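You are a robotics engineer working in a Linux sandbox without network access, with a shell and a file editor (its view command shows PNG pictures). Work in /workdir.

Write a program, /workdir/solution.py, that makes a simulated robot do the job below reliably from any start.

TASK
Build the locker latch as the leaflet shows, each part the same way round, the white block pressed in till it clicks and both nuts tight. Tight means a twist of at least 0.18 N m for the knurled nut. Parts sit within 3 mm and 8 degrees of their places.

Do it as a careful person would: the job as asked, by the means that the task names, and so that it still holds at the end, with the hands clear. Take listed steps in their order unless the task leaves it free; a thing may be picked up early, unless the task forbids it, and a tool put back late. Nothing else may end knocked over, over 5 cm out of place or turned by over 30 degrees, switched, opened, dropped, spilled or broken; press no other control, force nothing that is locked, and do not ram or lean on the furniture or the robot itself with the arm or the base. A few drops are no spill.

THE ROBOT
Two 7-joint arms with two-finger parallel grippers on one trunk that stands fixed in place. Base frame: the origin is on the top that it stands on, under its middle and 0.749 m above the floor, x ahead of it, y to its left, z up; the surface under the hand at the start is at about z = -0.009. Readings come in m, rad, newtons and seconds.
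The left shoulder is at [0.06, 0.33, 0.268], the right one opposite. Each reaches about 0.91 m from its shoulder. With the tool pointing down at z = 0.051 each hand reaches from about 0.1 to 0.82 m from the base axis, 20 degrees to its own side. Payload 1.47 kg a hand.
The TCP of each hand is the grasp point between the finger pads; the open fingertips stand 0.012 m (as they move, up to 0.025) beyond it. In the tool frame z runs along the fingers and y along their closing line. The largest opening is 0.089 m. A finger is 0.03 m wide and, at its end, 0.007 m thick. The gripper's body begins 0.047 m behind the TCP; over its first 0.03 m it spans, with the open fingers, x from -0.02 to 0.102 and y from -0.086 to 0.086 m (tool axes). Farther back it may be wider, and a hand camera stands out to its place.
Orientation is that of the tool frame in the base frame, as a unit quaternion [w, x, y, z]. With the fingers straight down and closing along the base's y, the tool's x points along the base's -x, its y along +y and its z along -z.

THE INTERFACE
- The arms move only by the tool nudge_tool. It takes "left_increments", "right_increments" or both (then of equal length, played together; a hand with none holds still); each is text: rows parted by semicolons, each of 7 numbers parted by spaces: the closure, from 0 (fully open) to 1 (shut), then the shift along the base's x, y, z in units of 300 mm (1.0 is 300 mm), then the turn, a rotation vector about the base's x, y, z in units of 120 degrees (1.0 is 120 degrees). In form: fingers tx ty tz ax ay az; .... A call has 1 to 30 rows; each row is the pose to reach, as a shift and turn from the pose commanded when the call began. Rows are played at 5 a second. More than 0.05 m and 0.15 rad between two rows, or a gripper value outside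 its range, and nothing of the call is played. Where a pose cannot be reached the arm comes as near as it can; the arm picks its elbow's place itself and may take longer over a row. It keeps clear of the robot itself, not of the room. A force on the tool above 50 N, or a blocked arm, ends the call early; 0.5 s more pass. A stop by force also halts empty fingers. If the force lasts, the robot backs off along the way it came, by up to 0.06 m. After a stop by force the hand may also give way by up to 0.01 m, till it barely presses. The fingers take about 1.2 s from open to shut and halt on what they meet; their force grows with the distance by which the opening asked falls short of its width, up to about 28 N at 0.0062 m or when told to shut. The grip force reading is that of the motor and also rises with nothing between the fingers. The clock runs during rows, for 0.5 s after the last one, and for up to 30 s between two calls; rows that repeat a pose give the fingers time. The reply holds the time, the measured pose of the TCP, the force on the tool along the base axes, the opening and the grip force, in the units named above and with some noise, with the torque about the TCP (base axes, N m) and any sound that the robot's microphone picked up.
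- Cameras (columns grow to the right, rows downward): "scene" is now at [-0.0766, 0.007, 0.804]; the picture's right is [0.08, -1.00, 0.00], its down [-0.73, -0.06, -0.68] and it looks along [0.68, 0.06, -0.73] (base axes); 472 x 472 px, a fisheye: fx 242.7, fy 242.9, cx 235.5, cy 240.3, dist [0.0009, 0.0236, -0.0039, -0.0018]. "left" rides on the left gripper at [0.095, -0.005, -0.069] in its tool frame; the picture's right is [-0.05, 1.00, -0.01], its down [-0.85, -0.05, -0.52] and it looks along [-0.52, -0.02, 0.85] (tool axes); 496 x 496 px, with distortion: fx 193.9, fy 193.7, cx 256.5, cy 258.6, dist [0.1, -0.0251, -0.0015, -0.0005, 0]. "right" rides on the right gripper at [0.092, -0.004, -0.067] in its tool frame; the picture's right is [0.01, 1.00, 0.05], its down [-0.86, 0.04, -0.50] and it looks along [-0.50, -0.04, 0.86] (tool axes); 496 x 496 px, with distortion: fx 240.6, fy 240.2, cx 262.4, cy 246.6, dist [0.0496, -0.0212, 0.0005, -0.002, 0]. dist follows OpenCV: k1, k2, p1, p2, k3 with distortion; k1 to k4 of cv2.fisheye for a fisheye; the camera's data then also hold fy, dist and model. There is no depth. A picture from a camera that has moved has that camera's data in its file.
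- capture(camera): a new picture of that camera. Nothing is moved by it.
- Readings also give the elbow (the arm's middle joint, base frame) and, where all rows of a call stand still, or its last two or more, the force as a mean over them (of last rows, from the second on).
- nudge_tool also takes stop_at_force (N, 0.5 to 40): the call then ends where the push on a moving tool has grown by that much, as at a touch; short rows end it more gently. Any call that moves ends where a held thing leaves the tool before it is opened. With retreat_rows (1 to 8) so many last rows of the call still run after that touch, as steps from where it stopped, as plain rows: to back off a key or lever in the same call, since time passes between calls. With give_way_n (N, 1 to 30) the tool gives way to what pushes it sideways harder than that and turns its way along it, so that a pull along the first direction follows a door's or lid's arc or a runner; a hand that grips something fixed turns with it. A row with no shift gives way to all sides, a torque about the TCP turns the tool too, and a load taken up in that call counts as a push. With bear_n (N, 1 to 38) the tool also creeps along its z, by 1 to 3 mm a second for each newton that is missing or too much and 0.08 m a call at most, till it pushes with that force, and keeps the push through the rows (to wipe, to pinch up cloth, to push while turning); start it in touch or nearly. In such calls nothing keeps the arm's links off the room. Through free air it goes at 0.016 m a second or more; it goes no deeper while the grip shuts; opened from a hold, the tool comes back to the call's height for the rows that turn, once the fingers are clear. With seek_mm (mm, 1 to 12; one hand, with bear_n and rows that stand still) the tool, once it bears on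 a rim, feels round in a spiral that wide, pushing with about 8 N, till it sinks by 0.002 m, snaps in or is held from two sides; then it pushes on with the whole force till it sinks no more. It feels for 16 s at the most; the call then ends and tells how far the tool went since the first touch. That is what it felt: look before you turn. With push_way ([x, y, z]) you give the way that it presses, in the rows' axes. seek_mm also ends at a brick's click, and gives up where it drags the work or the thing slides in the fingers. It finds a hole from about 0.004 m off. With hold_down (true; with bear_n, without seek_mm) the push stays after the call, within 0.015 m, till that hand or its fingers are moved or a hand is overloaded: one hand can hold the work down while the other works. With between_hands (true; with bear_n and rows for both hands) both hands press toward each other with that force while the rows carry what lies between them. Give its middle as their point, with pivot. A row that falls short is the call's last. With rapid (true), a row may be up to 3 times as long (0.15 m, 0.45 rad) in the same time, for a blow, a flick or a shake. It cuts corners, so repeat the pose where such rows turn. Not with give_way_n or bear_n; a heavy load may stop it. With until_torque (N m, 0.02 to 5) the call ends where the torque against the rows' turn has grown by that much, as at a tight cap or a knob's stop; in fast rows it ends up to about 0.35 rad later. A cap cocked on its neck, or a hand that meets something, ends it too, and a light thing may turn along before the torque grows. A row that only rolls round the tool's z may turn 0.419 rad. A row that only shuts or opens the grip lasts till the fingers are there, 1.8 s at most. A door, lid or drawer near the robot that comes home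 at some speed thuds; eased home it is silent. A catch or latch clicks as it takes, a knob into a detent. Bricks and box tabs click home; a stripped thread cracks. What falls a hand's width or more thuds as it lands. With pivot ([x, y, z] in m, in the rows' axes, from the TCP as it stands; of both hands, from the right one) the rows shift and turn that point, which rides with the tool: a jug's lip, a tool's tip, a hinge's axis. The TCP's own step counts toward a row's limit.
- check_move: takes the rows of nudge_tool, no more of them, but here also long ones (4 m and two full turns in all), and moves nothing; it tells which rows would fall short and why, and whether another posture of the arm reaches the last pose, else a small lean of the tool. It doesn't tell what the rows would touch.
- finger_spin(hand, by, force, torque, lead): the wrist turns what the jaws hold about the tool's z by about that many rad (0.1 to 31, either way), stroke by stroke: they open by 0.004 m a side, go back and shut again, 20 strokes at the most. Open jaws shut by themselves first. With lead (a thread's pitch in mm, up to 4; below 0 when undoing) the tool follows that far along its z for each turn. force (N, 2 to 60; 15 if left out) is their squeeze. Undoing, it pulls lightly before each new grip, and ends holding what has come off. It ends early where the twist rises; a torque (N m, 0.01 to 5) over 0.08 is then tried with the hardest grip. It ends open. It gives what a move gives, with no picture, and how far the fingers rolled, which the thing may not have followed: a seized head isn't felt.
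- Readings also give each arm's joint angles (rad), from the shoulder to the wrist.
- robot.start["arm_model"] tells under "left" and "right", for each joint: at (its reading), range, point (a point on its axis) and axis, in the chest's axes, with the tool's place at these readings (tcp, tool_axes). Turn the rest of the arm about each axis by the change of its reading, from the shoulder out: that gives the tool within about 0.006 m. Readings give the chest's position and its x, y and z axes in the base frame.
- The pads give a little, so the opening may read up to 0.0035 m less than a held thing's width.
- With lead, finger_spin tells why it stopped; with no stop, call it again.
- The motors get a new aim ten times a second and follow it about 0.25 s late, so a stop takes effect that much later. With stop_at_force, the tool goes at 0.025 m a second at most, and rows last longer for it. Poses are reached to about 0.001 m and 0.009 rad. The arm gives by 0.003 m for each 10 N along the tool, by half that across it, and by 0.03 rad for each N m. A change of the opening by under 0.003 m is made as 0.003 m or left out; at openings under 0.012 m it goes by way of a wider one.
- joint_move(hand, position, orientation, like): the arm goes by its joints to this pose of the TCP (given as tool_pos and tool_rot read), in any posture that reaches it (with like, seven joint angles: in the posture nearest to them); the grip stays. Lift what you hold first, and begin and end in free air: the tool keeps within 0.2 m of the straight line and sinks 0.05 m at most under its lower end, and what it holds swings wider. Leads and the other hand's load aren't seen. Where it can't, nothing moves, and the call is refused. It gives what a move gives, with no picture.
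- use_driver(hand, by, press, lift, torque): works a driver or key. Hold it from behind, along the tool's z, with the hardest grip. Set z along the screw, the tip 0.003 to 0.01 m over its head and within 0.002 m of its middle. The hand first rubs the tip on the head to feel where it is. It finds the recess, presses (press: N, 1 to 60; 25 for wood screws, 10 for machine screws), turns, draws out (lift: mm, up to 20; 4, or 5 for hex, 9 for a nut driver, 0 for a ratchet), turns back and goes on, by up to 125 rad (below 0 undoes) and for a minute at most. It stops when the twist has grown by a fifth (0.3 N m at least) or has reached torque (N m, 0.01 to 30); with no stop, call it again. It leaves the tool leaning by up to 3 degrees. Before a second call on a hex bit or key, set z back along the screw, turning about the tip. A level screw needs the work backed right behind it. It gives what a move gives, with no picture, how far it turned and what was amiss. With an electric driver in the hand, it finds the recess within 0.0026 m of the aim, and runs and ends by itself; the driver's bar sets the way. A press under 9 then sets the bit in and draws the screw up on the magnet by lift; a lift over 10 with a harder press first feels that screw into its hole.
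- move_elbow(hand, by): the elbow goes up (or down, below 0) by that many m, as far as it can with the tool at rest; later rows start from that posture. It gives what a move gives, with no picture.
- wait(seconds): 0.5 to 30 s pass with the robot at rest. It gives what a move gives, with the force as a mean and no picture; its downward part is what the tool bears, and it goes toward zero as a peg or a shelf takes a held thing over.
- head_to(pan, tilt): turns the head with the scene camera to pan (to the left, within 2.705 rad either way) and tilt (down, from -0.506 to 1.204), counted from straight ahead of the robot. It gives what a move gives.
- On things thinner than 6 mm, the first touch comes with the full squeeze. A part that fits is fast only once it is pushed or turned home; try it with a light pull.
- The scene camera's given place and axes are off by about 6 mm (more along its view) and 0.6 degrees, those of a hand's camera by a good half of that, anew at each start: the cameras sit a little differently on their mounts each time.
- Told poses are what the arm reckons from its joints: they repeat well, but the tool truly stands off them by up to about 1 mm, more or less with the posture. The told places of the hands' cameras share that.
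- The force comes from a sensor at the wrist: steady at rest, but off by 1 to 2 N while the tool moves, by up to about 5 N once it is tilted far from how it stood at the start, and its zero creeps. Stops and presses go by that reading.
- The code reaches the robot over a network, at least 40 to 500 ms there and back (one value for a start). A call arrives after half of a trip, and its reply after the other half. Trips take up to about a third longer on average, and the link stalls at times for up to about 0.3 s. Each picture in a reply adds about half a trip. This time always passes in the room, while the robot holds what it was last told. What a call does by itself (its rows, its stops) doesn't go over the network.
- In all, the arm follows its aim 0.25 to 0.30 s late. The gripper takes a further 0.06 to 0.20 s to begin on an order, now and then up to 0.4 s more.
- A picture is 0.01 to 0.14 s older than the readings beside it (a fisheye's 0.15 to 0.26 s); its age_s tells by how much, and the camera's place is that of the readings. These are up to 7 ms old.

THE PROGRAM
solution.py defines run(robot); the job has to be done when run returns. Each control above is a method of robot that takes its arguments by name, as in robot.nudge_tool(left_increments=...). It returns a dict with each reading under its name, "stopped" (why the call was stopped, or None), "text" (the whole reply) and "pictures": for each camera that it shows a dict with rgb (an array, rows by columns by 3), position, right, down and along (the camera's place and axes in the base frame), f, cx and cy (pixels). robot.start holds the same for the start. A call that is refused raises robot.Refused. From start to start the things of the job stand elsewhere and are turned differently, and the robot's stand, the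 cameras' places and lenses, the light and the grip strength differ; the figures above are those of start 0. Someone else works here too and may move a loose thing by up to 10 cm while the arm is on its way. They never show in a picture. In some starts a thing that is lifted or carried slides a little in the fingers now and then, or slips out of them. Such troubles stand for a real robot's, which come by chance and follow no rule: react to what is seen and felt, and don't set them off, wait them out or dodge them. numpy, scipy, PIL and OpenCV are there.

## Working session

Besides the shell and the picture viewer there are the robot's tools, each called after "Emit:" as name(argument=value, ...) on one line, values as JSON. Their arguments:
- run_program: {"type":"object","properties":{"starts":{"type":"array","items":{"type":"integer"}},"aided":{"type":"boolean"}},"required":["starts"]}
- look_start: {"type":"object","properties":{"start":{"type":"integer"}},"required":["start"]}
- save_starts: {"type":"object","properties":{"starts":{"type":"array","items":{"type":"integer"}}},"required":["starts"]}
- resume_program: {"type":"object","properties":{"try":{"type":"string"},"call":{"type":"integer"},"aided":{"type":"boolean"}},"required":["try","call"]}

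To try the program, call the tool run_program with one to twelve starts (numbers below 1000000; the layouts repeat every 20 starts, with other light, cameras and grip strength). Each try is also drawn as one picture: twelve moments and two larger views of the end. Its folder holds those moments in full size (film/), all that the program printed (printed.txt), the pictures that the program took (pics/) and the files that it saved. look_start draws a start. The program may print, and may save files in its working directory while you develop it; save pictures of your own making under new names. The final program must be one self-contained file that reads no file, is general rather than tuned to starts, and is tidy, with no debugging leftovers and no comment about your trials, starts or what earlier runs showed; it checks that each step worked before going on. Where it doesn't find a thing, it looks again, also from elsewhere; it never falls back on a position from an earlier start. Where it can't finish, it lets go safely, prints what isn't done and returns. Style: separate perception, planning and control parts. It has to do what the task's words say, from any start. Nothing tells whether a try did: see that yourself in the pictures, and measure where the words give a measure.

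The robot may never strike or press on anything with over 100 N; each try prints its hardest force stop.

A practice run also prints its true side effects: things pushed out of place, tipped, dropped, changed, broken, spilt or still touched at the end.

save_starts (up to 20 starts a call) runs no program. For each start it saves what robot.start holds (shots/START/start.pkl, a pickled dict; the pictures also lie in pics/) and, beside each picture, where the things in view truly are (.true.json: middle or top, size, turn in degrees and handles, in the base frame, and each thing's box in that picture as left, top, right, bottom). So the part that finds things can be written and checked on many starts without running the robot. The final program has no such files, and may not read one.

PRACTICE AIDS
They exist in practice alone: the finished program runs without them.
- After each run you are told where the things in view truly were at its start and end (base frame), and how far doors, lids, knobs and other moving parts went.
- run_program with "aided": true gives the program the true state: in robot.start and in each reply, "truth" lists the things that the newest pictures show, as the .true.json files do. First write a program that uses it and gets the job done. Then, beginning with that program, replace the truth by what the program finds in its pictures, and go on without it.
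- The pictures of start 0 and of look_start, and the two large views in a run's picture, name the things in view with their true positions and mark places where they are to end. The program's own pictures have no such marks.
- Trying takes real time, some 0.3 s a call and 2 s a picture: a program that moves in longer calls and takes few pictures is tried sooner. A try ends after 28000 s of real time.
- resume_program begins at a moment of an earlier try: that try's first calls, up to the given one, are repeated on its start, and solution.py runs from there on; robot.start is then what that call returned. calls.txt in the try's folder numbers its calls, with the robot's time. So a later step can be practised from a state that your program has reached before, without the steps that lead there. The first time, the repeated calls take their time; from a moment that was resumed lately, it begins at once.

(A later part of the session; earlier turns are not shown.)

Emit:
run_program(starts=[320,321,323,324,325,326,327,332,333], aided=true)

```text
start 320: the program ran to its end; ended at 1777 s after 865 calls; force stops 0; side effects: none; picture: runs/023_start320/film.png
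truly, at the start (base frame, m): brass bush middle [0.204, 0.284, 0.0], turned 74.0 degrees; brass bush middle [0.285, 0.428, 0.011], turned -47.0 degrees; latch claw middle [0.1, 0.043, -0.003], turned 131.0 degrees; latch pawl middle [0.403, 0.462, 0.008], turned 176.0 degrees; solenoid middle [0.475, 0.337, 0.012], turned 82.0 degrees; door sensor middle [0.497, 0.277, 0.01], turned -97.0 degrees; door ejector middle [0.212, 0.345, -0.002], turned 89.0 degrees; relay circuit middle [0.525, 0.452, 0.011], turned -5.0 degrees; spacer middle [0.227, 0.027, 0.013], turned 116.0 degrees; latch cover middle [0.346, -0.104, 0.02], turned 79.0 degrees; knurled nut middle [0.114, -0.09, -0.002], turned 55.0 degrees; knurled nut middle [0.235, -0.143, 0.009], turned 81.0 degrees; red t-shirt middle [0.512, 0.599, 0.027], its own corners (two of the hem, then the upper outer ends) [[0.448, 0.621, -0.004], [0.506, 0.6, -0.004], [0.525, 0.503, -0.002], [0.471, 0.673, -0.005]], the middle of its top edge [0.606, 0.552, -0.004], 19% lying open; leaflet middle [0.602, 0.055, 0.123], turned -103.0 degrees; returns basket middle [0.519, 0.589, 0.021], turned -103.0 degrees; latch case middle [0.307, 0.125, 0.022], turned -103.0 degrees
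truly, at the end (base frame, m): brass bush middle [0.308, 0.127, 0.015], turned 76.0 degrees; brass bush middle [0.29, 0.165, 0.015], turned -103.0 degrees; latch claw middle [0.291, 0.169, 0.015], turned -103.0 degrees; latch pawl middle [0.301, 0.12, 0.015], turned -104.0 degrees; solenoid middle [0.297, 0.073, 0.016], turned -104.0 degrees; door ejector middle [0.263, 0.114, 0.014], turned -104.0 degrees; relay circuit middle [0.341, 0.102, 0.015], turned -103.0 degrees; latch cover middle [0.308, 0.125, 0.038], turned 76.0 degrees; terminal block middle [0.33, 0.055, 0.015], turned 76.0 degrees; knurled nut middle [0.248, 0.065, 0.039], turned -145.0 degrees; red t-shirt middle [0.512, 0.599, 0.027], its own corners (two of the hem, then the upper outer ends) [[0.448, 0.621, -0.004], [0.506, 0.6, -0.004], [0.525, 0.503, -0.002], [0.471, 0.673, -0.005]], the middle of its top edge [0.606, 0.552, -0.004], 19% lying open; returns basket middle [0.519, 0.589, 0.021], turned -103.0 degrees
undone: []

start 321: the program ran to its end; ended at 1726 s after 890 calls; force stops 0; side effects: none; picture: runs/023_start321/film.png
truly, at the start (base frame, m): brass bush middle [0.293, 0.378, 0.012], turned 119.0 degrees; latch claw middle [0.323, 0.446, 0.008], turned 110.0 degrees; latch pawl middle [0.496, 0.267, 0.008], turned -13.0 degrees; solenoid middle [0.529, 0.407, 0.012], turned 50.0 degrees; door sensor middle [0.472, 0.197, 0.01], turned 47.0 degrees; door ejector middle [0.233, 0.336, -0.003], turned 163.0 degrees; relay circuit middle [0.332, 0.313, 0.012], turned 12.0 degrees; spacer middle [0.399, 0.007, 0.013], turned 170.0 degrees; latch cover middle [0.387, -0.13, 0.02], turned 69.0 degrees; terminal block middle [0.311, 0.248, 0.009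], turned -177.0 degrees; knurled nut middle [0.131, -0.059, -0.002], turned 70.0 degrees; knurled nut middle [0.255, -0.121, 0.01], turned 173.0 degrees; leaflet middle [0.617, 0.023, 0.124], turned -95.0 degrees; red t-shirt middle [0.485, 0.6, 0.028], its own corners (two of the hem, then the upper outer ends) [[0.419, 0.616, -0.004], [0.479, 0.601, -0.003], [0.508, 0.508, 0.001], [0.437, 0.669, -0.004]], the middle of its top edge [0.584, 0.563, -0.003], 18% lying open; latch kit board middle [0.362, 0.104, 0.001], turned -98.0 degrees; latch case middle [0.33, 0.108, 0.022], turned -98.0 degrees
truly, at the end (base frame, m): brass bush middle [0.33, 0.11, 0.015], turned 168.0 degrees; brass bush middle [0.309, 0.145, 0.015], turned 81.0 degrees; latch claw middle [0.31, 0.149, 0.015], turned -99.0 degrees; latch pawl middle [0.325, 0.102, 0.015], turned -101.0 degrees; solenoid middle [0.325, 0.056, 0.016], turned -98.0 degrees; door sensor middle [0.357, 0.142, 0.014], turned -98.0 degrees; door ejector middle [0.287, 0.093, 0.014], turned -98.0 degrees; relay circuit middle [0.366, 0.088, 0.015], turned -98.0 degrees; spacer middle [0.384, 0.173, 0.017], turned -163.0 degrees; latch cover middle [0.331, 0.108, 0.038], turned 82.0 degrees; terminal block middle [0.359, 0.041, 0.015], turned 83.0 degrees; knurled nut middle [0.277, 0.043, 0.039], turned 172.0 degrees; knurled nut middle [0.383, 0.173, 0.039], turned 161.0 degrees; red t-shirt middle [0.485, 0.6, 0.028], its own corners (two of the hem, then the upper outer ends) [[0.419, 0.616, -0.004], [0.479, 0.601, -0.003], [0.508, 0.508, 0.001], [0.437, 0.669, -0.004]], the middle of its top edge [0.584, 0.563, -0.003], 18% lying open; returns basket middle [0.493, 0.591, 0.022], turned -98.0 degrees
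undone: []

start 323: the program ran to its end; ended at 1832 s after 901 calls; force stops 0; side effects: none; picture: runs/023_start323/film.png
truly, at the start (base frame, m): brass bush middle [0.289, 0.123, 0.011], turned -39.0 degrees; latch claw middle [0.366, 0.137, 0.008], turned -115.0 degrees; latch pawl middle [0.373, 0.312, 0.008], turned 48.0 degrees; solenoid middle [0.497, 0.272, 0.012], turned 28.0 degrees; door sensor middle [0.521, 0.171, 0.01], turned -131.0 degrees; door ejector middle [0.293, 0.309, 0.01], turned -16.0 degrees; relay circuit middle [0.503, 0.334, 0.011], turned 127.0 degrees; latch cover middle [0.382, -0.218, 0.021], turned -8.0 degrees; terminal block middle [0.124, -0.107, -0.003], turned 40.0 degrees; knurled nut middle [0.202, -0.344, 0.01], turned 89.0 degrees; knurled nut middle [0.289, -0.304, 0.01], turned 71.0 degrees; leaflet middle [0.639, 0.002, 0.123], turned -99.0 degrees; latch kit board middle [0.37, 0.003, 0.0], turned -97.0 degrees; latch case middle [0.337, 0.008, 0.022], turned -97.0 degrees; red t-shirt middle [0.492, 0.5, 0.027], its own corners (two of the hem, then the upper outer ends) [[0.426, 0.515, -0.004], [0.486, 0.501, -0.004], [0.514, 0.406, -0.002], [0.444, 0.569, -0.004]], the middle of its top edge [0.591, 0.463, -0.004], 19% lying open; returns basket middle [0.5, 0.49, 0.023], turned -97.0 degrees
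truly, at the end (base frame, m): brass bush middle [0.315, 0.045, 0.015], turned 50.0 degrees; latch claw middle [0.316, 0.05, 0.015], turned -99.0 degrees; latch pawl middle [0.331, 0.001, 0.015], turned -101.0 degrees; solenoid middle [0.332, -0.046, 0.016], turned -97.0 degrees; door sensor middle [0.364, 0.043, 0.014], turned -98.0 degrees; door ejector middle [0.294, -0.008, 0.014], turned -98.0 degrees; relay circuit middle [0.374, -0.013, 0.015], turned -98.0 degrees; spacer middle [0.283, -0.06, 0.017], turned 170.0 degrees; spacer middle [0.391, 0.073, 0.017], turned 178.0 degrees; latch cover middle [0.336, 0.008, 0.039], turned 82.0 degrees; terminal block middle [0.367, -0.061, 0.015], turned 82.0 degrees; knurled nut middle [0.283, -0.06, 0.039], turned -117.0 degrees; knurled nut middle [0.391, 0.074, 0.039], turned 108.0 degrees; red t-shirt middle [0.492, 0.5, 0.027], its own corners (two of the hem, then the upper outer ends) [[0.426, 0.515, -0.004], [0.486, 0.501, -0.004], [0.514, 0.406, -0.002], [0.444, 0.569, -0.004]], the middle of its top edge [0.591, 0.463, -0.004], 19% lying open
undone: []

start 324: the program ran to its end; ended at 1507 s after 871 calls; force stops 0; side effects: none; picture: runs/023_start324/film.png
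truly, at the start (base frame, m): brass bush middle [0.263, 0.122, 0.012], turned 89.0 degrees; latch claw middle [0.42, 0.093, 0.009], turned -120.0 degrees; latch pawl middle [0.414, 0.318, 0.009], turned 90.0 degrees; solenoid middle [0.455, -0.112, 0.013], turned 136.0 degrees; door sensor middle [0.441, 0.172, 0.011], turned -103.0 degrees; door ejector middle [0.153, 0.162, 0.0], turned 5.0 degrees; relay circuit middle [0.399, 0.233, 0.012], turned -158.0 degrees; spacer middle [0.495, -0.006, 0.014], turned -110.0 degrees; spacer middle [0.295, -0.37, 0.014], turned -160.0 degrees; latch cover middle [0.443, -0.243, 0.022], turned 86.0 degrees; terminal block middle [0.338, -0.203, 0.01], turned -76.0 degrees; knurled nut middle [0.212, -0.245, -0.001], turned -155.0 degrees; knurled nut middle [0.336, -0.326, 0.011], turned 83.0 degrees; leaflet middle [0.629, -0.008, 0.124], turned -86.0 degrees; latch kit board middle [0.363, -0.021, 0.001], turned -84.0 degrees; latch case middle [0.33, -0.025, 0.023], turned -84.0 degrees
truly, at the end (base frame, m): brass bush middle [0.299, 0.007, 0.016], turned 142.0 degrees; brass bush middle [0.33, -0.024, 0.016], turned 93.0 degrees; latch claw middle [0.299, 0.012, 0.016], turned -84.0 degrees; latch pawl middle [0.326, -0.033, 0.016], turned -85.0 degrees; solenoid middle [0.338, -0.078, 0.017], turned -84.0 degrees; door sensor middle [0.347, 0.015, 0.015], turned -84.0 degrees; door ejector middle [0.291, -0.05, 0.015], turned -84.0 degrees; relay circuit middle [0.369, -0.036, 0.016], turned -84.0 degrees; spacer middle [0.367, 0.052, 0.018], turned -103.0 degrees; spacer middle [0.294, -0.102, 0.018], turned -122.0 degrees; latch cover middle [0.329, -0.024, 0.04], turned 96.0 degrees; terminal block middle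 [0.375, -0.084, 0.016], turned -84.0 degrees; knurled nut middle [0.366, 0.052, 0.04], turned 160.0 degrees; knurled nut middle [0.294, -0.102, 0.04], turned -140.0 degrees; red t-shirt middle [0.365, 0.49, 0.028], its own corners (two of the hem, then the upper outer ends) [[0.298, 0.489, -0.003], [0.359, 0.489, -0.003], [0.409, 0.404, -0.003], [0.302, 0.546, -0.003]], the middle of its top edge [0.47, 0.478, -0.003], 19% lying open; returns basket middle [0.375, 0.483, 0.024], turned -84.0 degrees
undone: []

start 325: the program ran to its end; ended at 2064 s after 1031 calls; force stops 0; side effects: none; picture: runs/023_start325/film.png
truly, at the start (base frame, m): brass bush middle [0.306, 0.486, 0.016], turned -78.0 degrees; brass bush middle [0.291, 0.435, 0.016], turned -11.0 degrees; latch claw middle [0.46, 0.269, 0.013], turned 119.0 degrees; latch pawl middle [0.399, 0.337, 0.013], turned 116.0 degrees; solenoid middle [0.362, 0.265, 0.016], turned 53.0 degrees; door sensor middle [0.369, 0.461, 0.015], turned 18.0 degrees; door ejector middle [0.191, 0.366, 0.003], turned -75.0 degrees; relay circuit middle [0.496, 0.39, 0.016], turned -126.0 degrees; latch cover middle [0.353, -0.112, 0.025], turned 82.0 degrees; knurled nut middle [0.113, -0.199, 0.007], turned -13.0 degrees; leaflet middle [0.596, 0.04, 0.128], turned -105.0 degrees; latch kit board middle [0.341, 0.107, 0.005], turned -103.0 degrees; latch case middle [0.308, 0.115, 0.026], turned -103.0 degrees; red t-shirt middle [0.512, 0.589, 0.033], its own corners (two of the hem, then the upper outer ends) [[0.448, 0.611, 0.001], [0.506, 0.591, 0.002], [0.525, 0.494, 0.004], [0.471, 0.663, 0.001]], the middle of its top edge [0.606, 0.543, 0.002], 19% lying open; returns basket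 middle [0.519, 0.579, 0.03], turned -103.0 degrees
truly, at the end (base frame, m): latch claw middle [0.292, 0.158, 0.019], turned -103.0 degrees; solenoid middle [0.298, 0.063, 0.02], turned -103.0 degrees; relay circuit middle [0.342, 0.091, 0.02], turned -104.0 degrees; latch cover middle [0.308, 0.114, 0.043], turned 76.0 degrees; knurled nut middle [0.25, 0.055, 0.043], turned 72.0 degrees; red t-shirt middle [0.512, 0.589, 0.033], its own corners (two of the hem, then the upper outer ends) [[0.448, 0.611, 0.001], [0.506, 0.591, 0.002], [0.525, 0.494, 0.004], [0.471, 0.663, 0.001]], the middle of its top edge [0.606, 0.543, 0.002], 19% lying open; returns basket middle [0.519, 0.579, 0.03], turned -103.0 degrees
undone: []

start 326: the program ran to its end; ended at 1483 s after 818 calls; force stops 0; side effects: none; picture: runs/023_start326/film.png
truly, at the start (base frame, m): brass bush middle [0.246, 0.286, 0.008], turned -33.0 degrees; latch claw middle [0.461, -0.051, 0.016], turned -135.0 degrees; latch pawl middle [0.519, 0.261, 0.016], turned 22.0 degrees; solenoid middle [0.351, 0.403, 0.02], turned 26.0 degrees; door sensor middle [0.554, 0.337, 0.018], turned 26.0 degrees; door ejector middle [0.321, 0.296, 0.018], turned -105.0 degrees; relay circuit middle [0.462, 0.384, 0.019], turned -56.0 degrees; spacer middle [0.21, -0.255, 0.021], turned -113.0 degrees; latch cover middle [0.357, -0.146, 0.028], turned 68.0 degrees; terminal block middle [0.446, 0.234, 0.016], turned -146.0 degrees; knurled nut middle [0.234, -0.291, 0.006], turned 110.0 degrees; knurled nut middle [0.276, -0.116, 0.017], turned -29.0 degrees; red t-shirt middle [0.553, 0.545, 0.036], its own corners (two of the hem, then the upper outer ends) [[0.489, 0.568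, 0.005], [0.547, 0.546, 0.005], [0.564, 0.449, 0.009], [0.514, 0.619, 0.004]], the middle of its top edge [0.646, 0.496, 0.005], 18% lying open; returns basket middle [0.559, 0.534, 0.033], turned -105.0 degrees; latch case middle [0.337, 0.076, 0.029], turned -105.0 degrees; latch kit board middle [0.369, 0.067, 0.008], turned -105.0 degrees
truly, at the end (base frame, m): brass bush middle [0.321, 0.115, 0.023], turned -57.0 degrees; brass bush middle [0.338, 0.078, 0.023], turned -47.0 degrees; latch claw middle [0.322, 0.12, 0.022], turned -104.0 degrees; latch pawl middle [0.332, 0.07, 0.022], turned -105.0 degrees; solenoid middle [0.326, 0.026, 0.023], turned -105.0 degrees; door sensor middle [0.368, 0.106, 0.021], turned -105.0 degrees; door ejector middle [0.294, 0.066, 0.021], turned -105.0 degrees; relay circuit middle [0.37, 0.051, 0.023], turned -105.0 degrees; spacer middle [0.278, 0.018, 0.025], turned -81.0 degrees; latch cover middle [0.337, 0.076, 0.046], turned 75.0 degrees; terminal block middle [0.358, 0.007, 0.023], turned -104.0 degrees; knurled nut middle [0.278, 0.018, 0.046], turned -29.0 degrees; knurled nut middle [0.397, 0.133, 0.046], turned -170.0 degrees
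undone: []

start 327: the program ran to its end; ended at 2117 s after 1117 calls; force stops 0; side effects: none; picture: runs/023_start327/film.png
truly, at the start (base frame, m): brass bush middle [0.179, 0.205, 0.003], turned -45.0 degrees; brass bush middle [0.238, 0.284, 0.014], turned 63.0 degrees; latch claw middle [0.412, 0.205, 0.011], turned -4.0 degrees; latch pawl middle [0.305, 0.292, 0.011], turned -99.0 degrees; solenoid middle [0.446, 0.12, 0.015], turned -168.0 degrees; door sensor middle [0.341, 0.349, 0.013], turned -40.0 degrees; door ejector middle [0.127, 0.214, 0.001], turned -122.0 degrees; relay circuit middle [0.417, 0.32, 0.014], turned 125.0 degrees; spacer middle [0.49, -0.183, 0.016], turned -14.0 degrees; spacer middle [0.232, -0.4, 0.0], turned -176.0 degrees; latch cover middle [0.404, -0.21, 0.023], turned 89.0 degrees; terminal block middle [0.335, 0.145, 0.011], turned -68.0 degrees; knurled nut middle [0.238, -0.197, 0.012], turned 108.0 degrees; knurled nut middle [0.299, -0.326, 0.012], turned 65.0 degrees; latch case middle [0.311, -0.008, 0.025], turned -87.0 degrees; latch kit board middle [0.344, -0.006, 0.003], turned -87.0 degrees
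truly, at the end (base frame, m): brass bush middle [0.282, 0.026, 0.018], turned 3.0 degrees; latch claw middle [0.282, 0.031, 0.018], turned -86.0 degrees; latch pawl middle [0.307, -0.014, 0.018], turned -86.0 degrees; solenoid middle [0.315, -0.06, 0.019], turned -86.0 degrees; door sensor middle [0.33, 0.032, 0.017], turned -87.0 degrees; door ejector middle [0.271, -0.03, 0.017], turned -87.0 degrees; relay circuit middle [0.349, -0.02, 0.018], turned -87.0 degrees; spacer middle [0.351, 0.068, 0.02], turned -13.0 degrees; spacer middle [0.276, 0.059, 0.04], turned 74.0 degrees; latch cover middle [0.31, -0.007, 0.041], turned 93.0 degrees; terminal block middle [0.352, -0.068, 0.018], turned -87.0 degrees; knurled nut middle [0.35, 0.067, 0.042], turned -132.0 degrees; knurled nut middle [0.271, -0.082, 0.04], turned 4.0 degrees; red t-shirt middle [0.371, 0.505, 0.03], its own corners (two of the hem, then the upper outer ends) [[0.303, 0.507, -0.001], [0.365, 0.504, -0.001], [0.411, 0.417, 0.003], [0.311, 0.564, -0.001]], the middle of its top edge [0.475, 0.487, -0.001], 18% lying open; returns basket middle [0.38, 0.497, 0.025], turned -87.0 degrees
Trying the brass bush again: the left arm has no clear way there.
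Trying the spacer again: it slipped out of the fingers.
FAILURE no spacer is to be found
undone: ['spacer']

start 332: the program ran to its end; ended at 1765 s after 887 calls; force stops 0; side effects: none; picture: runs/023_start332/film.png
truly, at the start (base frame, m): brass bush middle [0.23, 0.11, 0.013], turned -1.0 degrees; latch claw middle [0.444, 0.305, 0.01], turned -176.0 degrees; latch pawl middle [0.242, 0.339, 0.01], turned 138.0 degrees; solenoid middle [0.312, 0.328, 0.013], turned -52.0 degrees; door sensor middle [0.397, 0.214, 0.012], turned 161.0 degrees; relay circuit middle [0.362, 0.291, 0.013], turned -28.0 degrees; spacer middle [0.236, -0.026, 0.015], turned 172.0 degrees; spacer middle [0.297, -0.315, 0.015], turned 100.0 degrees; latch cover middle [0.437, -0.205, 0.022], turned 106.0 degrees; knurled nut middle [0.269, -0.257, 0.011], turned -143.0 degrees; knurled nut middle [0.348, -0.225, 0.011], turned -94.0 degrees; latch kit board middle [0.352, 0.0, 0.002], turned -80.0 degrees; latch case middle [0.319, -0.005, 0.024], turned -80.0 degrees; leaflet middle [0.618, 0.045, 0.125], turned -80.0 degrees; red t-shirt middle [0.324, 0.511, 0.029], its own corners (two of the hem, then the upper outer ends) [[0.256, 0.506, -0.002], [0.317, 0.51, -0.002], [0.373, 0.428, -0.001], [0.258, 0.563, -0.003]], the middle of its top edge [0.429, 0.505, -0.002], 19% lying open; returns basket middle [0.334, 0.504, 0.023], turned -80.0 degrees
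truly, at the end (base frame, m): brass bush middle [0.288, 0.025, 0.017], turned 148.0 degrees; brass bush middle [0.319, -0.003, 0.017], turned -7.0 degrees; latch claw middle [0.287, 0.03, 0.016], turned -82.0 degrees; latch pawl middle [0.315, -0.011, 0.016], turned -83.0 degrees; solenoid middle [0.33, -0.057, 0.017], turned -81.0 degrees; door sensor middle [0.334, 0.037, 0.015], turned -81.0 degrees; door ejector middle [0.283, -0.032, 0.015], turned -81.0 degrees; relay circuit middle [0.359, -0.013, 0.017], turned -81.0 degrees; spacer middle [0.351, 0.074, 0.019], turned -178.0 degrees; latch cover middle [0.319, -0.004, 0.04], turned 100.0 degrees; terminal block middle [0.368, -0.06, 0.017], turned 99.0 degrees; knurled nut middle [0.288, -0.083, 0.041], turned -175.0 degrees; knurled nut middle [0.351, 0.074, 0.041], turned 107.0 degrees; red t-shirt middle [0.324, 0.511, 0.029], its own corners (two of the hem, then the upper outer ends) [[0.256, 0.506, -0.002], [0.317, 0.51, -0.002], [0.373, 0.428, -0.001], [0.258, 0.563, -0.003]], the middle of its top edge [0.429, 0.505, -0.002], 19% lying open; returns basket middle [0.334, 0.504, 0.023], turned -80.0 degrees
undone: []

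start 333: the program ran to its end; ended at 1915 s after 854 calls; force stops 0; side effects: none; picture: runs/023_start333/film.png
truly, at the start (base frame, m): brass bush middle [0.304, 0.342, 0.011], turned 146.0 degrees; brass bush middle [0.255, 0.355, 0.011], turned 90.0 degrees; latch claw middle [0.499, 0.363, 0.008], turned -161.0 degrees; latch pawl middle [0.354, 0.459, 0.008], turned 39.0 degrees; solenoid middle [0.41, 0.275, 0.012], turned -39.0 degrees; door sensor middle [0.394, 0.445, 0.01], turned -50.0 degrees; door ejector middle [0.293, 0.279, 0.01], turned 15.0 degrees; relay circuit middle [0.483, 0.469, 0.011], turned -180.0 degrees; latch cover middle [0.319, -0.112, 0.02], turned 76.0 degrees; knurled nut middle [0.213, -0.134, 0.009], turned -119.0 degrees; leaflet middle [0.59, 0.023, 0.123], turned -103.0 degrees; red t-shirt middle [0.522, 0.609, 0.027], its own corners (two of the hem, then the upper outer ends) [[0.458, 0.631, -0.004], [0.516, 0.61, -0.004], [0.534, 0.513, -0.004], [0.482, 0.683, -0.004]], the middle of its top edge [0.616, 0.561, -0.004], 19% lying open; latch kit board middle [0.346, 0.129, 0.0], turned -104.0 degrees; latch case middle [0.313, 0.137, 0.022], turned -104.0 degrees; returns basket middle [0.529, 0.598, 0.025], turned -104.0 degrees
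truly, at the end (base frame, m): brass bush middle [0.314, 0.139, 0.015], turned 160.0 degrees; brass bush middle [0.295, 0.178, 0.015], turned 76.0 degrees; latch claw middle [0.297, 0.183, 0.015], turned -104.0 degrees; latch pawl middle [0.308, 0.131, 0.015], turned -104.0 degrees; solenoid middle [0.302, 0.083, 0.016], turned -104.0 degrees; door sensor middle [0.344, 0.169, 0.014], turned -104.0 degrees; door ejector middle [0.268, 0.126, 0.014], turned -104.0 degrees; relay circuit middle [0.348, 0.112, 0.015], turned -104.0 degrees; spacer middle [0.375, 0.198, 0.017], turned -179.0 degrees; latch cover middle [0.314, 0.135, 0.039], turned 76.0 degrees; terminal block middle [0.335, 0.065, 0.015], turned 76.0 degrees; knurled nut middle [0.252, 0.076, 0.039], turned -9.0 degrees; knurled nut middle [0.375, 0.198, 0.039], turned -175.0 degrees; red t-shirt middle [0.522, 0.609, 0.027], its own corners (two of the hem, then the upper outer ends) [[0.458, 0.631, -0.004], [0.516, 0.61, -0.004], [0.534, 0.513, -0.004], [0.482, 0.683, -0.004]], the middle of its top edge [0.616, 0.561, -0.004], 19% lying open
undone: []
```

```bash
cd /workdir && ls && ls src dev && wc -l src/* && ls -d tries/* 2>/dev/null | tail -15
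```

```text
dev
old
pics
runs
shots
solution.py
src
start0
v
dev:
_resume.py
ba.py
base0.py
base1.py
both.sh
build.py
cal.pkl
collect.py
devhead.py
ed.py
env.py
ex1.py
ex2.py
ex3.py
ex4.py
ex5.py
ex6.py
fitfing.py
fitmodels.py
fitparts.py
hist.py
kin0.py
lg.sh
lint.py
mo24.pkl
model_shots.pkl
mont.py
pic.py
resume.py
sc10b.pkl
sc11b.pkl
sc14b.pkl
sc17b.pkl
sc1b.pkl
self.pkl
show.py
sm.sh
someone.py
t_a.py
t_aim.py
t_audit.py
t_cal.py
t_dry.py
t_ev.py
t_find.py
t_map.py
t_mem.py
t_plan.py
t_rests.py
t_truth.py
true.pkl
viewtools.py
x_seek.py
x_self.py
x_skip.py
x_wig.py

src:
a_head.py
b_solids.py
c_kit.py
d_camera.py
e1_search.py
e2_colour.py
f_scene.py
g_arm.py
h_grips.py
i_control.py
j_look.py
k_skills.py
l_job.py
   137 src/a_head.py
   175 src/b_solids.py
   270 src/c_kit.py
   226 src/d_camera.py
   104 src/e1_search.py
   179 src/e2_colour.py
   291 src/f_scene.py
   231 src/g_arm.py
   250 src/h_grips.py
   291 src/i_control.py
   170 src/j_look.py
   179 src/k_skills.py
   181 src/l_job.py
  2684 total
```

```bash
cd /workdir && cat src/l_job.py && cat src/j_look.py
```

```text
# =============================================================================
# Control: the job
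# =============================================================================

MOST_ATTEMPTS = 10
# The play of the open fingers round a part: the usual one, and that for tight spots.
PLAYS = 11 * MM, 5 * MM


class Failure(Exception):
    """The job can't be finished."""


class Job:
    """Builds the parts in, one by one in the leaflet's order. A step is a kind of part and one of its seats."""

    def __init__(self, robot):
        self.scene = Scene()
        self.rig = Rig(robot, self.scene)
        self.lookout, self.fitter = Lookout(self.rig), Fitter(self.rig)
        self.tried = []

    def undone(self):
        done = [(part.kind, part.seat) for part in self.scene.parts if part.done]
        steps = [(kind, seat) for kind in self.scene.kinds or KIT for seat in range(len(kind.seats))]
        return [step for step in steps if step not in done]

    def planner(self, part, play=PLAYS[0]):
        arms, earlier = self.rig.arms, [transfer for kind, transfer in self.tried if kind is part.kind]
        return Planner(self.scene, part, {arm.hand: arm.space for arm in arms},
                       {arm.hand: arm.tool for arm in arms}, self.rig.arm.hand, earlier, play)

    def plan(self, part, seat):
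        """The transfer of a part into a seat, or to open ground if that is much easier; and whether it is direct."""
        best = np.inf, None, False
        for direct, play in itertools.product((True, False) if seat is not None else (False,), PLAYS):
            planner = self.planner(part, play)
            surcharge = 1.5 * (play != PLAYS[0]) + (0 if direct else 2.5 + 10 * planner.was_moved)
            if surcharge + 3 < best[0] and (transfer := planner.to_seat(seat) if direct else planner.to_free_spot()):
                best = cheapest([best, (transfer.cost + surcharge, transfer, direct)])[0]
        _, transfer, direct = best
        if not transfer:
            raise Setback("no grip fits")
        note("transfer", part.kind.name, "seat" if direct else "free", transfer.hand, transfer.cost, transfer.opening * 1000, transfer.width * 1000, transfer.hold.pos * 1000, (transfer.pick @ transfer.hold).rot[2], (transfer.place @ transfer.hold).rot[2])  # DEV
        self.tried.append((part.kind, transfer))
        return transfer, direct

    def take_hold(self, part, seat):
        """Grips a part by the first plan that the arm can follow; gives that plan."""
        for _ in range(4):
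            transfer, direct = self.plan(part, seat)
            if self.fitter.reach_for(transfer):
                self.fitter.grip(part, transfer)
                return transfer, direct
            note("   out of reach")  # DEV
        raise Setback("no hand gets to it")

    def move(self, part, seat=None):
        """Moves a part once: into a seat if that can be done, or else to open ground."""
        transfer, direct = self.take_hold(part, seat)
        planner = self.planner(part)
        self.fitter.lift(part)
        try:
            if direct:
                self.fitter.insert(part, transfer.place.raised(-part.kind.drop))
            else:
                self.fitter.set_down(part, [transfer.place, transfer.pick])
        except Slip:
            part.last_seen = np.r_[self.rig.arm.carried.pos[:2], part.last_seen[2]]
            raise
        except Setback:
            self.fitter.set_down(part, [*planner.aside(transfer.place), transfer.pick])
            raise
        if direct and part.kind.fastening == "thread":
            self.fitter.tighten(part, transfer.place)
        self.fitter.let_go()

    def check(self, part, seat):
        """Sees whether a part that was last seen near a seat sits in it; gives its height there, or None."""
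        kind, height = part.kind, None
        body = Body(kind.shape, self.scene.seat_pose(kind, seat))
        if norm(((part.body.middle if part.pose else part.last_seen) - body.middle)[:2]) < 0.02:
            height = self.lookout.seated_height(part, seat)
        part.seat = seat if height is not None or part.fastened else None
        if height is not None and kind.fastening == "press":
            part.fastened = height < FLUSH
        return height

    def find(self, kind, seat):
        """A part of this kind that has just been seen from close by, loose or in this seat."""
        place, misses = self.scene.seat_pose(kind, seat).pos, itertools.count()
        for part in self.scene.lost(kind):
            if part.last_seen is not None and self.check(part, seat) is not None:
                return part
        for least in np.array([0.1, 0.1, 0.1, 0, -0.05]) + LIKELY:
            if least == LIKELY:
                self.scene.refuted.clear()
            for part in self.scene.lost(kind)[:1]:
                self.lookout.search(part.last_seen, next(misses))
            known = [part for part in self.scene.loose(kind) if part.pose]
            for part in sorted(known, key=lambda part: norm(part.pose.pos - place)):
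                self.check(part, seat)
                if part.seat is None:
                    self.lookout.inspect(part, least)
                if part.pose:
                    return part
        raise Failure(f"no {kind.name} is to be found")

    def stray(self, kind):
        """A loose part of another kind that lies in the case, or None."""
        for part in self.scene.loose():
            if part.kind is not kind and part.pose and under(self.scene.case, part.body.middle, 0):
                self.lookout.inspect(part)
                if part.pose:
                    return part
        return None

    def build_in(self, kind, seat):
        if stray := self.stray(kind):
            self.move(stray)
        part = self.find(kind, seat)
        if part.seat is None:
            self.move(part, seat)
            self.check(part, seat)

    def fasten(self, part):
        """Presses or screws home a part that stands proud of its seat."""
        kind, seat, part.seat = part.kind, part.seat, None
        if kind.fastening == "thread":
            self.take_hold(part, seat)
            self.fitter.tighten(part, self.scene.seat_pose(kind, seat))
        else:
            self.fitter.press_home(part, *self.planner(part).press(seat))
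        self.fitter.let_go()
        height = self.check(part, seat)
        if height is not None and kind.fastening != "thread":
            part.fastened |= height < min(kind.proud / 2, 2.2 * MM)

    def advance(self, kind, seat):
        """Makes one attempt at a step."""
        if part := self.scene.in_seat(kind, seat):
            self.fasten(part)
            return
        if kind.is_cover and not any(moved is kind for moved, _ in self.tried):
            self.lookout.review(self.lookout.case_views(self.scene.case, 3), thorough=True)
        if self.undone()[0] == (kind, seat):
            self.build_in(kind, seat)

    def recover(self):
        """After a setback, gets the hand clear and looks whether the case has stayed in its place."""
        with suppress(Setback):
            self.fitter.let_go()
        self.lookout.case_views(self.scene.case, 2)

    def build(self):
        self.lookout.survey()
        attempts = Counter()
        while steps := self.undone():
            attempts[steps[0]] += 1
            if attempts[steps[0]] > MOST_ATTEMPTS:
                raise Failure(f"the {steps[0][0].name} couldn't be built in")
            try:
                self.advance(*steps[0])
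            except (Setback, Slip) as setback:
                note("SETBACK", steps[0][0].name, setback)  # DEV
                print(f"Trying the {steps[0][0].name} again: {setback}.")
                self.recover()


def run(robot):
    job = Job(robot)
    try:
        job.build()
        print("The latch is built.")
    except (Setback, Failure) as reason:
        print(f"Stopped: {reason}. Not done: {', '.join(kind.name for kind, _ in job.undone())}.")
    except Exception: note(_tb.format_exc()); print("CRASH")  # DEV
    with suppress(Setback):
        job.rig.arm.park()


# =============================================================================
# Control: looking about
# =============================================================================

# Headings against the arm's own direction, distances, and tilts in the order of preference.
CALIBRATION_VIEWS = ((-140, 0.19, (8, 0, -10)), (-85, 0.17, (30, 15, 0)), (-30, 0.22, (-15, 0, 15)),
                     (25, 0.16, (15, 0)), (85, 0.19, (30, 15, 0)), (140, 0.24, (0, 10, -10)))
CLOSE_VIEWS = ((32, 22), (32, -22), (3, 0), (-20, 0), (-8, 25), (-8, -25))
FAR = 0.27
NEAR = 0.15


class Lookout:
    """Carries the cameras about to keep the scene up to date."""

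    def __init__(self, rig):
        self.rig, self.scene = rig, rig.scene

    def view_of(self, place, distance, angles, arms, seen=(), wish=None, tilts=(8, 25, -10, 42)):
        """A list with one view of a place, by the arm that has it easiest; empty if that fails."""
        options = []
        for arm in arms:
            near = (heading_of(arm.tool), 0.15) if wish is None else (wish, 1.5)
            cost, tool = viewpoint(arm.space, self.scene.furniture(), place, distance, angles, seen, *near, tilts)
            options.append((cost + 0.7 * (arm is not self.rig.arm), arm, tool))
        _, arm, tool = cheapest(options)[0]
        if tool is None:
            return []
        try:
            self.rig.use(arm.hand).travel(tool)
        except Setback as setback:
            note("no view", setback)  # DEV
            return []
        return [arm.look()]

    def nearest_arm(self, place):
        return min(self.rig.arms, key=lambda arm: norm(place - arm.linkage.shoulder))

    def arms_for(self, place):
        within = [arm for arm in self.rig.arms if norm((place - arm.linkage.shoulder)[:2]) < 0.72]
        return within or [self.nearest_arm(place)]

    def far_views(self, arm, places):
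        """Views from high up of those of the places that are nearest to this arm."""
        views, places = [], [place for place in places if self.nearest_arm(place) is arm]
        tag("survey")  # DEV
        while places:
            place = places.pop(int(np.argmin([norm(place - arm.tool.pos) for place in places])))
            views += self.view_of(place, FAR, [(8, 0)], [arm])
        return views

    def close_views(self, place, distance, count=3, seen=()):
        """The views seen so far with so many more, all from different sides."""
        views, arms = list(seen), self.arms_for(place)
        tag("close")  # DEV
        for _ in range(count):
            views += (self.view_of(place, distance, CLOSE_VIEWS, arms, views)
                      or self.view_of(place, 1.4 * distance, CLOSE_VIEWS, arms, views))
        return views

    def stations(self, offset=(0, 0, 0)):
        """Places all over the board and the table in front of it."""
        return self.scene.board.pose(grid(0.36, 0.15, 0.17).reshape(-1, 3) * [1, 0.85, 1] + [0, -0.03, 0] + offset)

    def find_bench(self):
        """Finds the case, and the leaflet behind it, with the head's camera."""
        for arm in sorted(self.rig.arms, key=lambda arm: norm(arm.tool.pos - arm.rest.pos)):
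            arm.park()
        for pan, tilt in ((0.0, 1.1), (0.3, 0.9), (-0.3, 0.9), (0.0, 0.8)):
            self.rig.call("head_to", pan=pan, tilt=tilt)
            self.rig.call("wait", seconds=0.5)
            tag("head")  # DEV
            overview = self.rig.look("scene")
            self.scene.locate(spot_case(overview))
            if self.scene.find_leaflet([overview], (0.2, 0.06), 6 * MM, 0.03):
                return
        raise Setback("the latch's case isn't to be seen")

    def calibration_views(self, arm):
        middle, views = self.scene.case.pose.pos, []
        for swing, distance, tilts in CALIBRATION_VIEWS:
            wish = bearing(middle - arm.linkage.shoulder) + arm.side * swing * DEG
            tag("calib")  # DEV
            views += self.view_of(middle, distance, [(28 - tilts[0], 0)], [arm], wish=wish, tilts=tilts)
        return views

    def survey(self):
        """Calibrates the cameras on the case, and finds all that is on the bench."""
        self.find_bench()
        for arm in self.rig.in_turn():
            arm.choose_rest()
            arm.park()
        tag("head")  # DEV
        scene, overview, views, hand_views = self.scene, self.rig.look("scene"), [], []
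        for arm in self.rig.in_turn():
            own = self.calibration_views(arm) + self.far_views(arm, self.stations())
            tag("hand")  # DEV
            views += own
            hand_views.append((arm.look().blended(own), arm.tool))
        facing = [view for view in views if norm(view.pose.pos - scene.case.pose.pos) < 0.34
                  and view.sees(view.project(scene.case.corners)).mean() > 0.5]
        scale, case_pose, agreeing = calibrate(facing, hand_views, scene.case.pose)
        if any(sum(view.camera == hand for view in agreeing) < 2 for hand in HANDS):
            raise Setback("the cameras can't be calibrated")
        for view in views:
            view.recalibrated()
        scene.measure([overview] + views, scale, case_pose)
        scene.find_leaflet(views, (0.02, 0.02), 4 * MM, 6 * MM)
        scene.find_basket([scene.read(view) for view in [overview] + views])
        scene.find_parts(views)

    def search(self, place, misses):
        """Looks for lost parts: first round a place, and after a miss all over the bench."""
        if misses == 0 and place is not None:
            views = self.close_views(place, 0.24)
        else:
            stations = self.stations(0.05 * flat(2.4 * misses))
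            views = [view for arm in self.rig.in_turn() for view in self.far_views(arm, stations)]
        self.scene.find_parts(views)

    def inspect(self, part, least=LIKELY + 0.1):
        """Measures from close by how a part lies. If it doesn't show with the least score, it is lost."""
        kind, believed, views = part.kind, part.pose, []
        for _ in range(2):
            part.pose = believed
            views = self.close_views(part.body.middle, NEAR + 0.5 * kind.shape.radius, 3, views)
            if not views:
                return
            part.lose()
            score, pose, lead = self.scene.recognise_at(views, kind, part.last_seen, len(views))
            note("inspect", kind.name, part.last_seen * 1000, score, lead); mark(self.scene, "inspect", kind, pose, len(views), score, lead)  # DEV
            if score < LIKELY - 0.1 or (score > SURE and lead > 0.08):
                break
        if score > least:
            part.pose = pose
        else:
            self.scene.refuted.append((kind, part.last_seen))

    def case_views(self, body, count, seen=()):
        """Like close_views, of a body in the case, with each view anchored on the case."""
        views = self.close_views(body.middle, NEAR + 0.5 * body.shape.radius, count, seen)
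        self.scene.anchor(views[len(seen):], body)
        return views

    def seated_height(self, part, seat):
        """Looks how far over this seat a part sits; None if it doesn't sit right there."""
        kind, believed, part.pose = part.kind, part.pose, None
        body, views, height = Body(kind.shape, self.scene.seat_pose(kind, seat)), [], None
        for count in (2, 3):
            if height is None:
                views = self.case_views(body, count, views)
                height = self.scene.seated_height(views, kind, seat) if views else None
        part.pose = believed if height is None else self.scene.seat_pose(kind, seat).raised(height)
        if kind.lies_inside:
            self.review(views)
        return height

    def review(self, views, thorough=False):
        """Makes sure that the parts that are built in are still there; those that aren't are lost.

        A thorough review also goes to see the parts that the views don't show.
        """
        for part in self.scene.parts:
            if part.done and part.kind.fastening != "snap":
                presence = self.scene.presence(views, part, 0 if thorough else 1)
                if presence < 0.3 and self.scene.presence(self.case_views(part.body, 3), part, 1) < 0.15:
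                    note("GONE", part.kind.name)  # DEV
                    part.lose()
```

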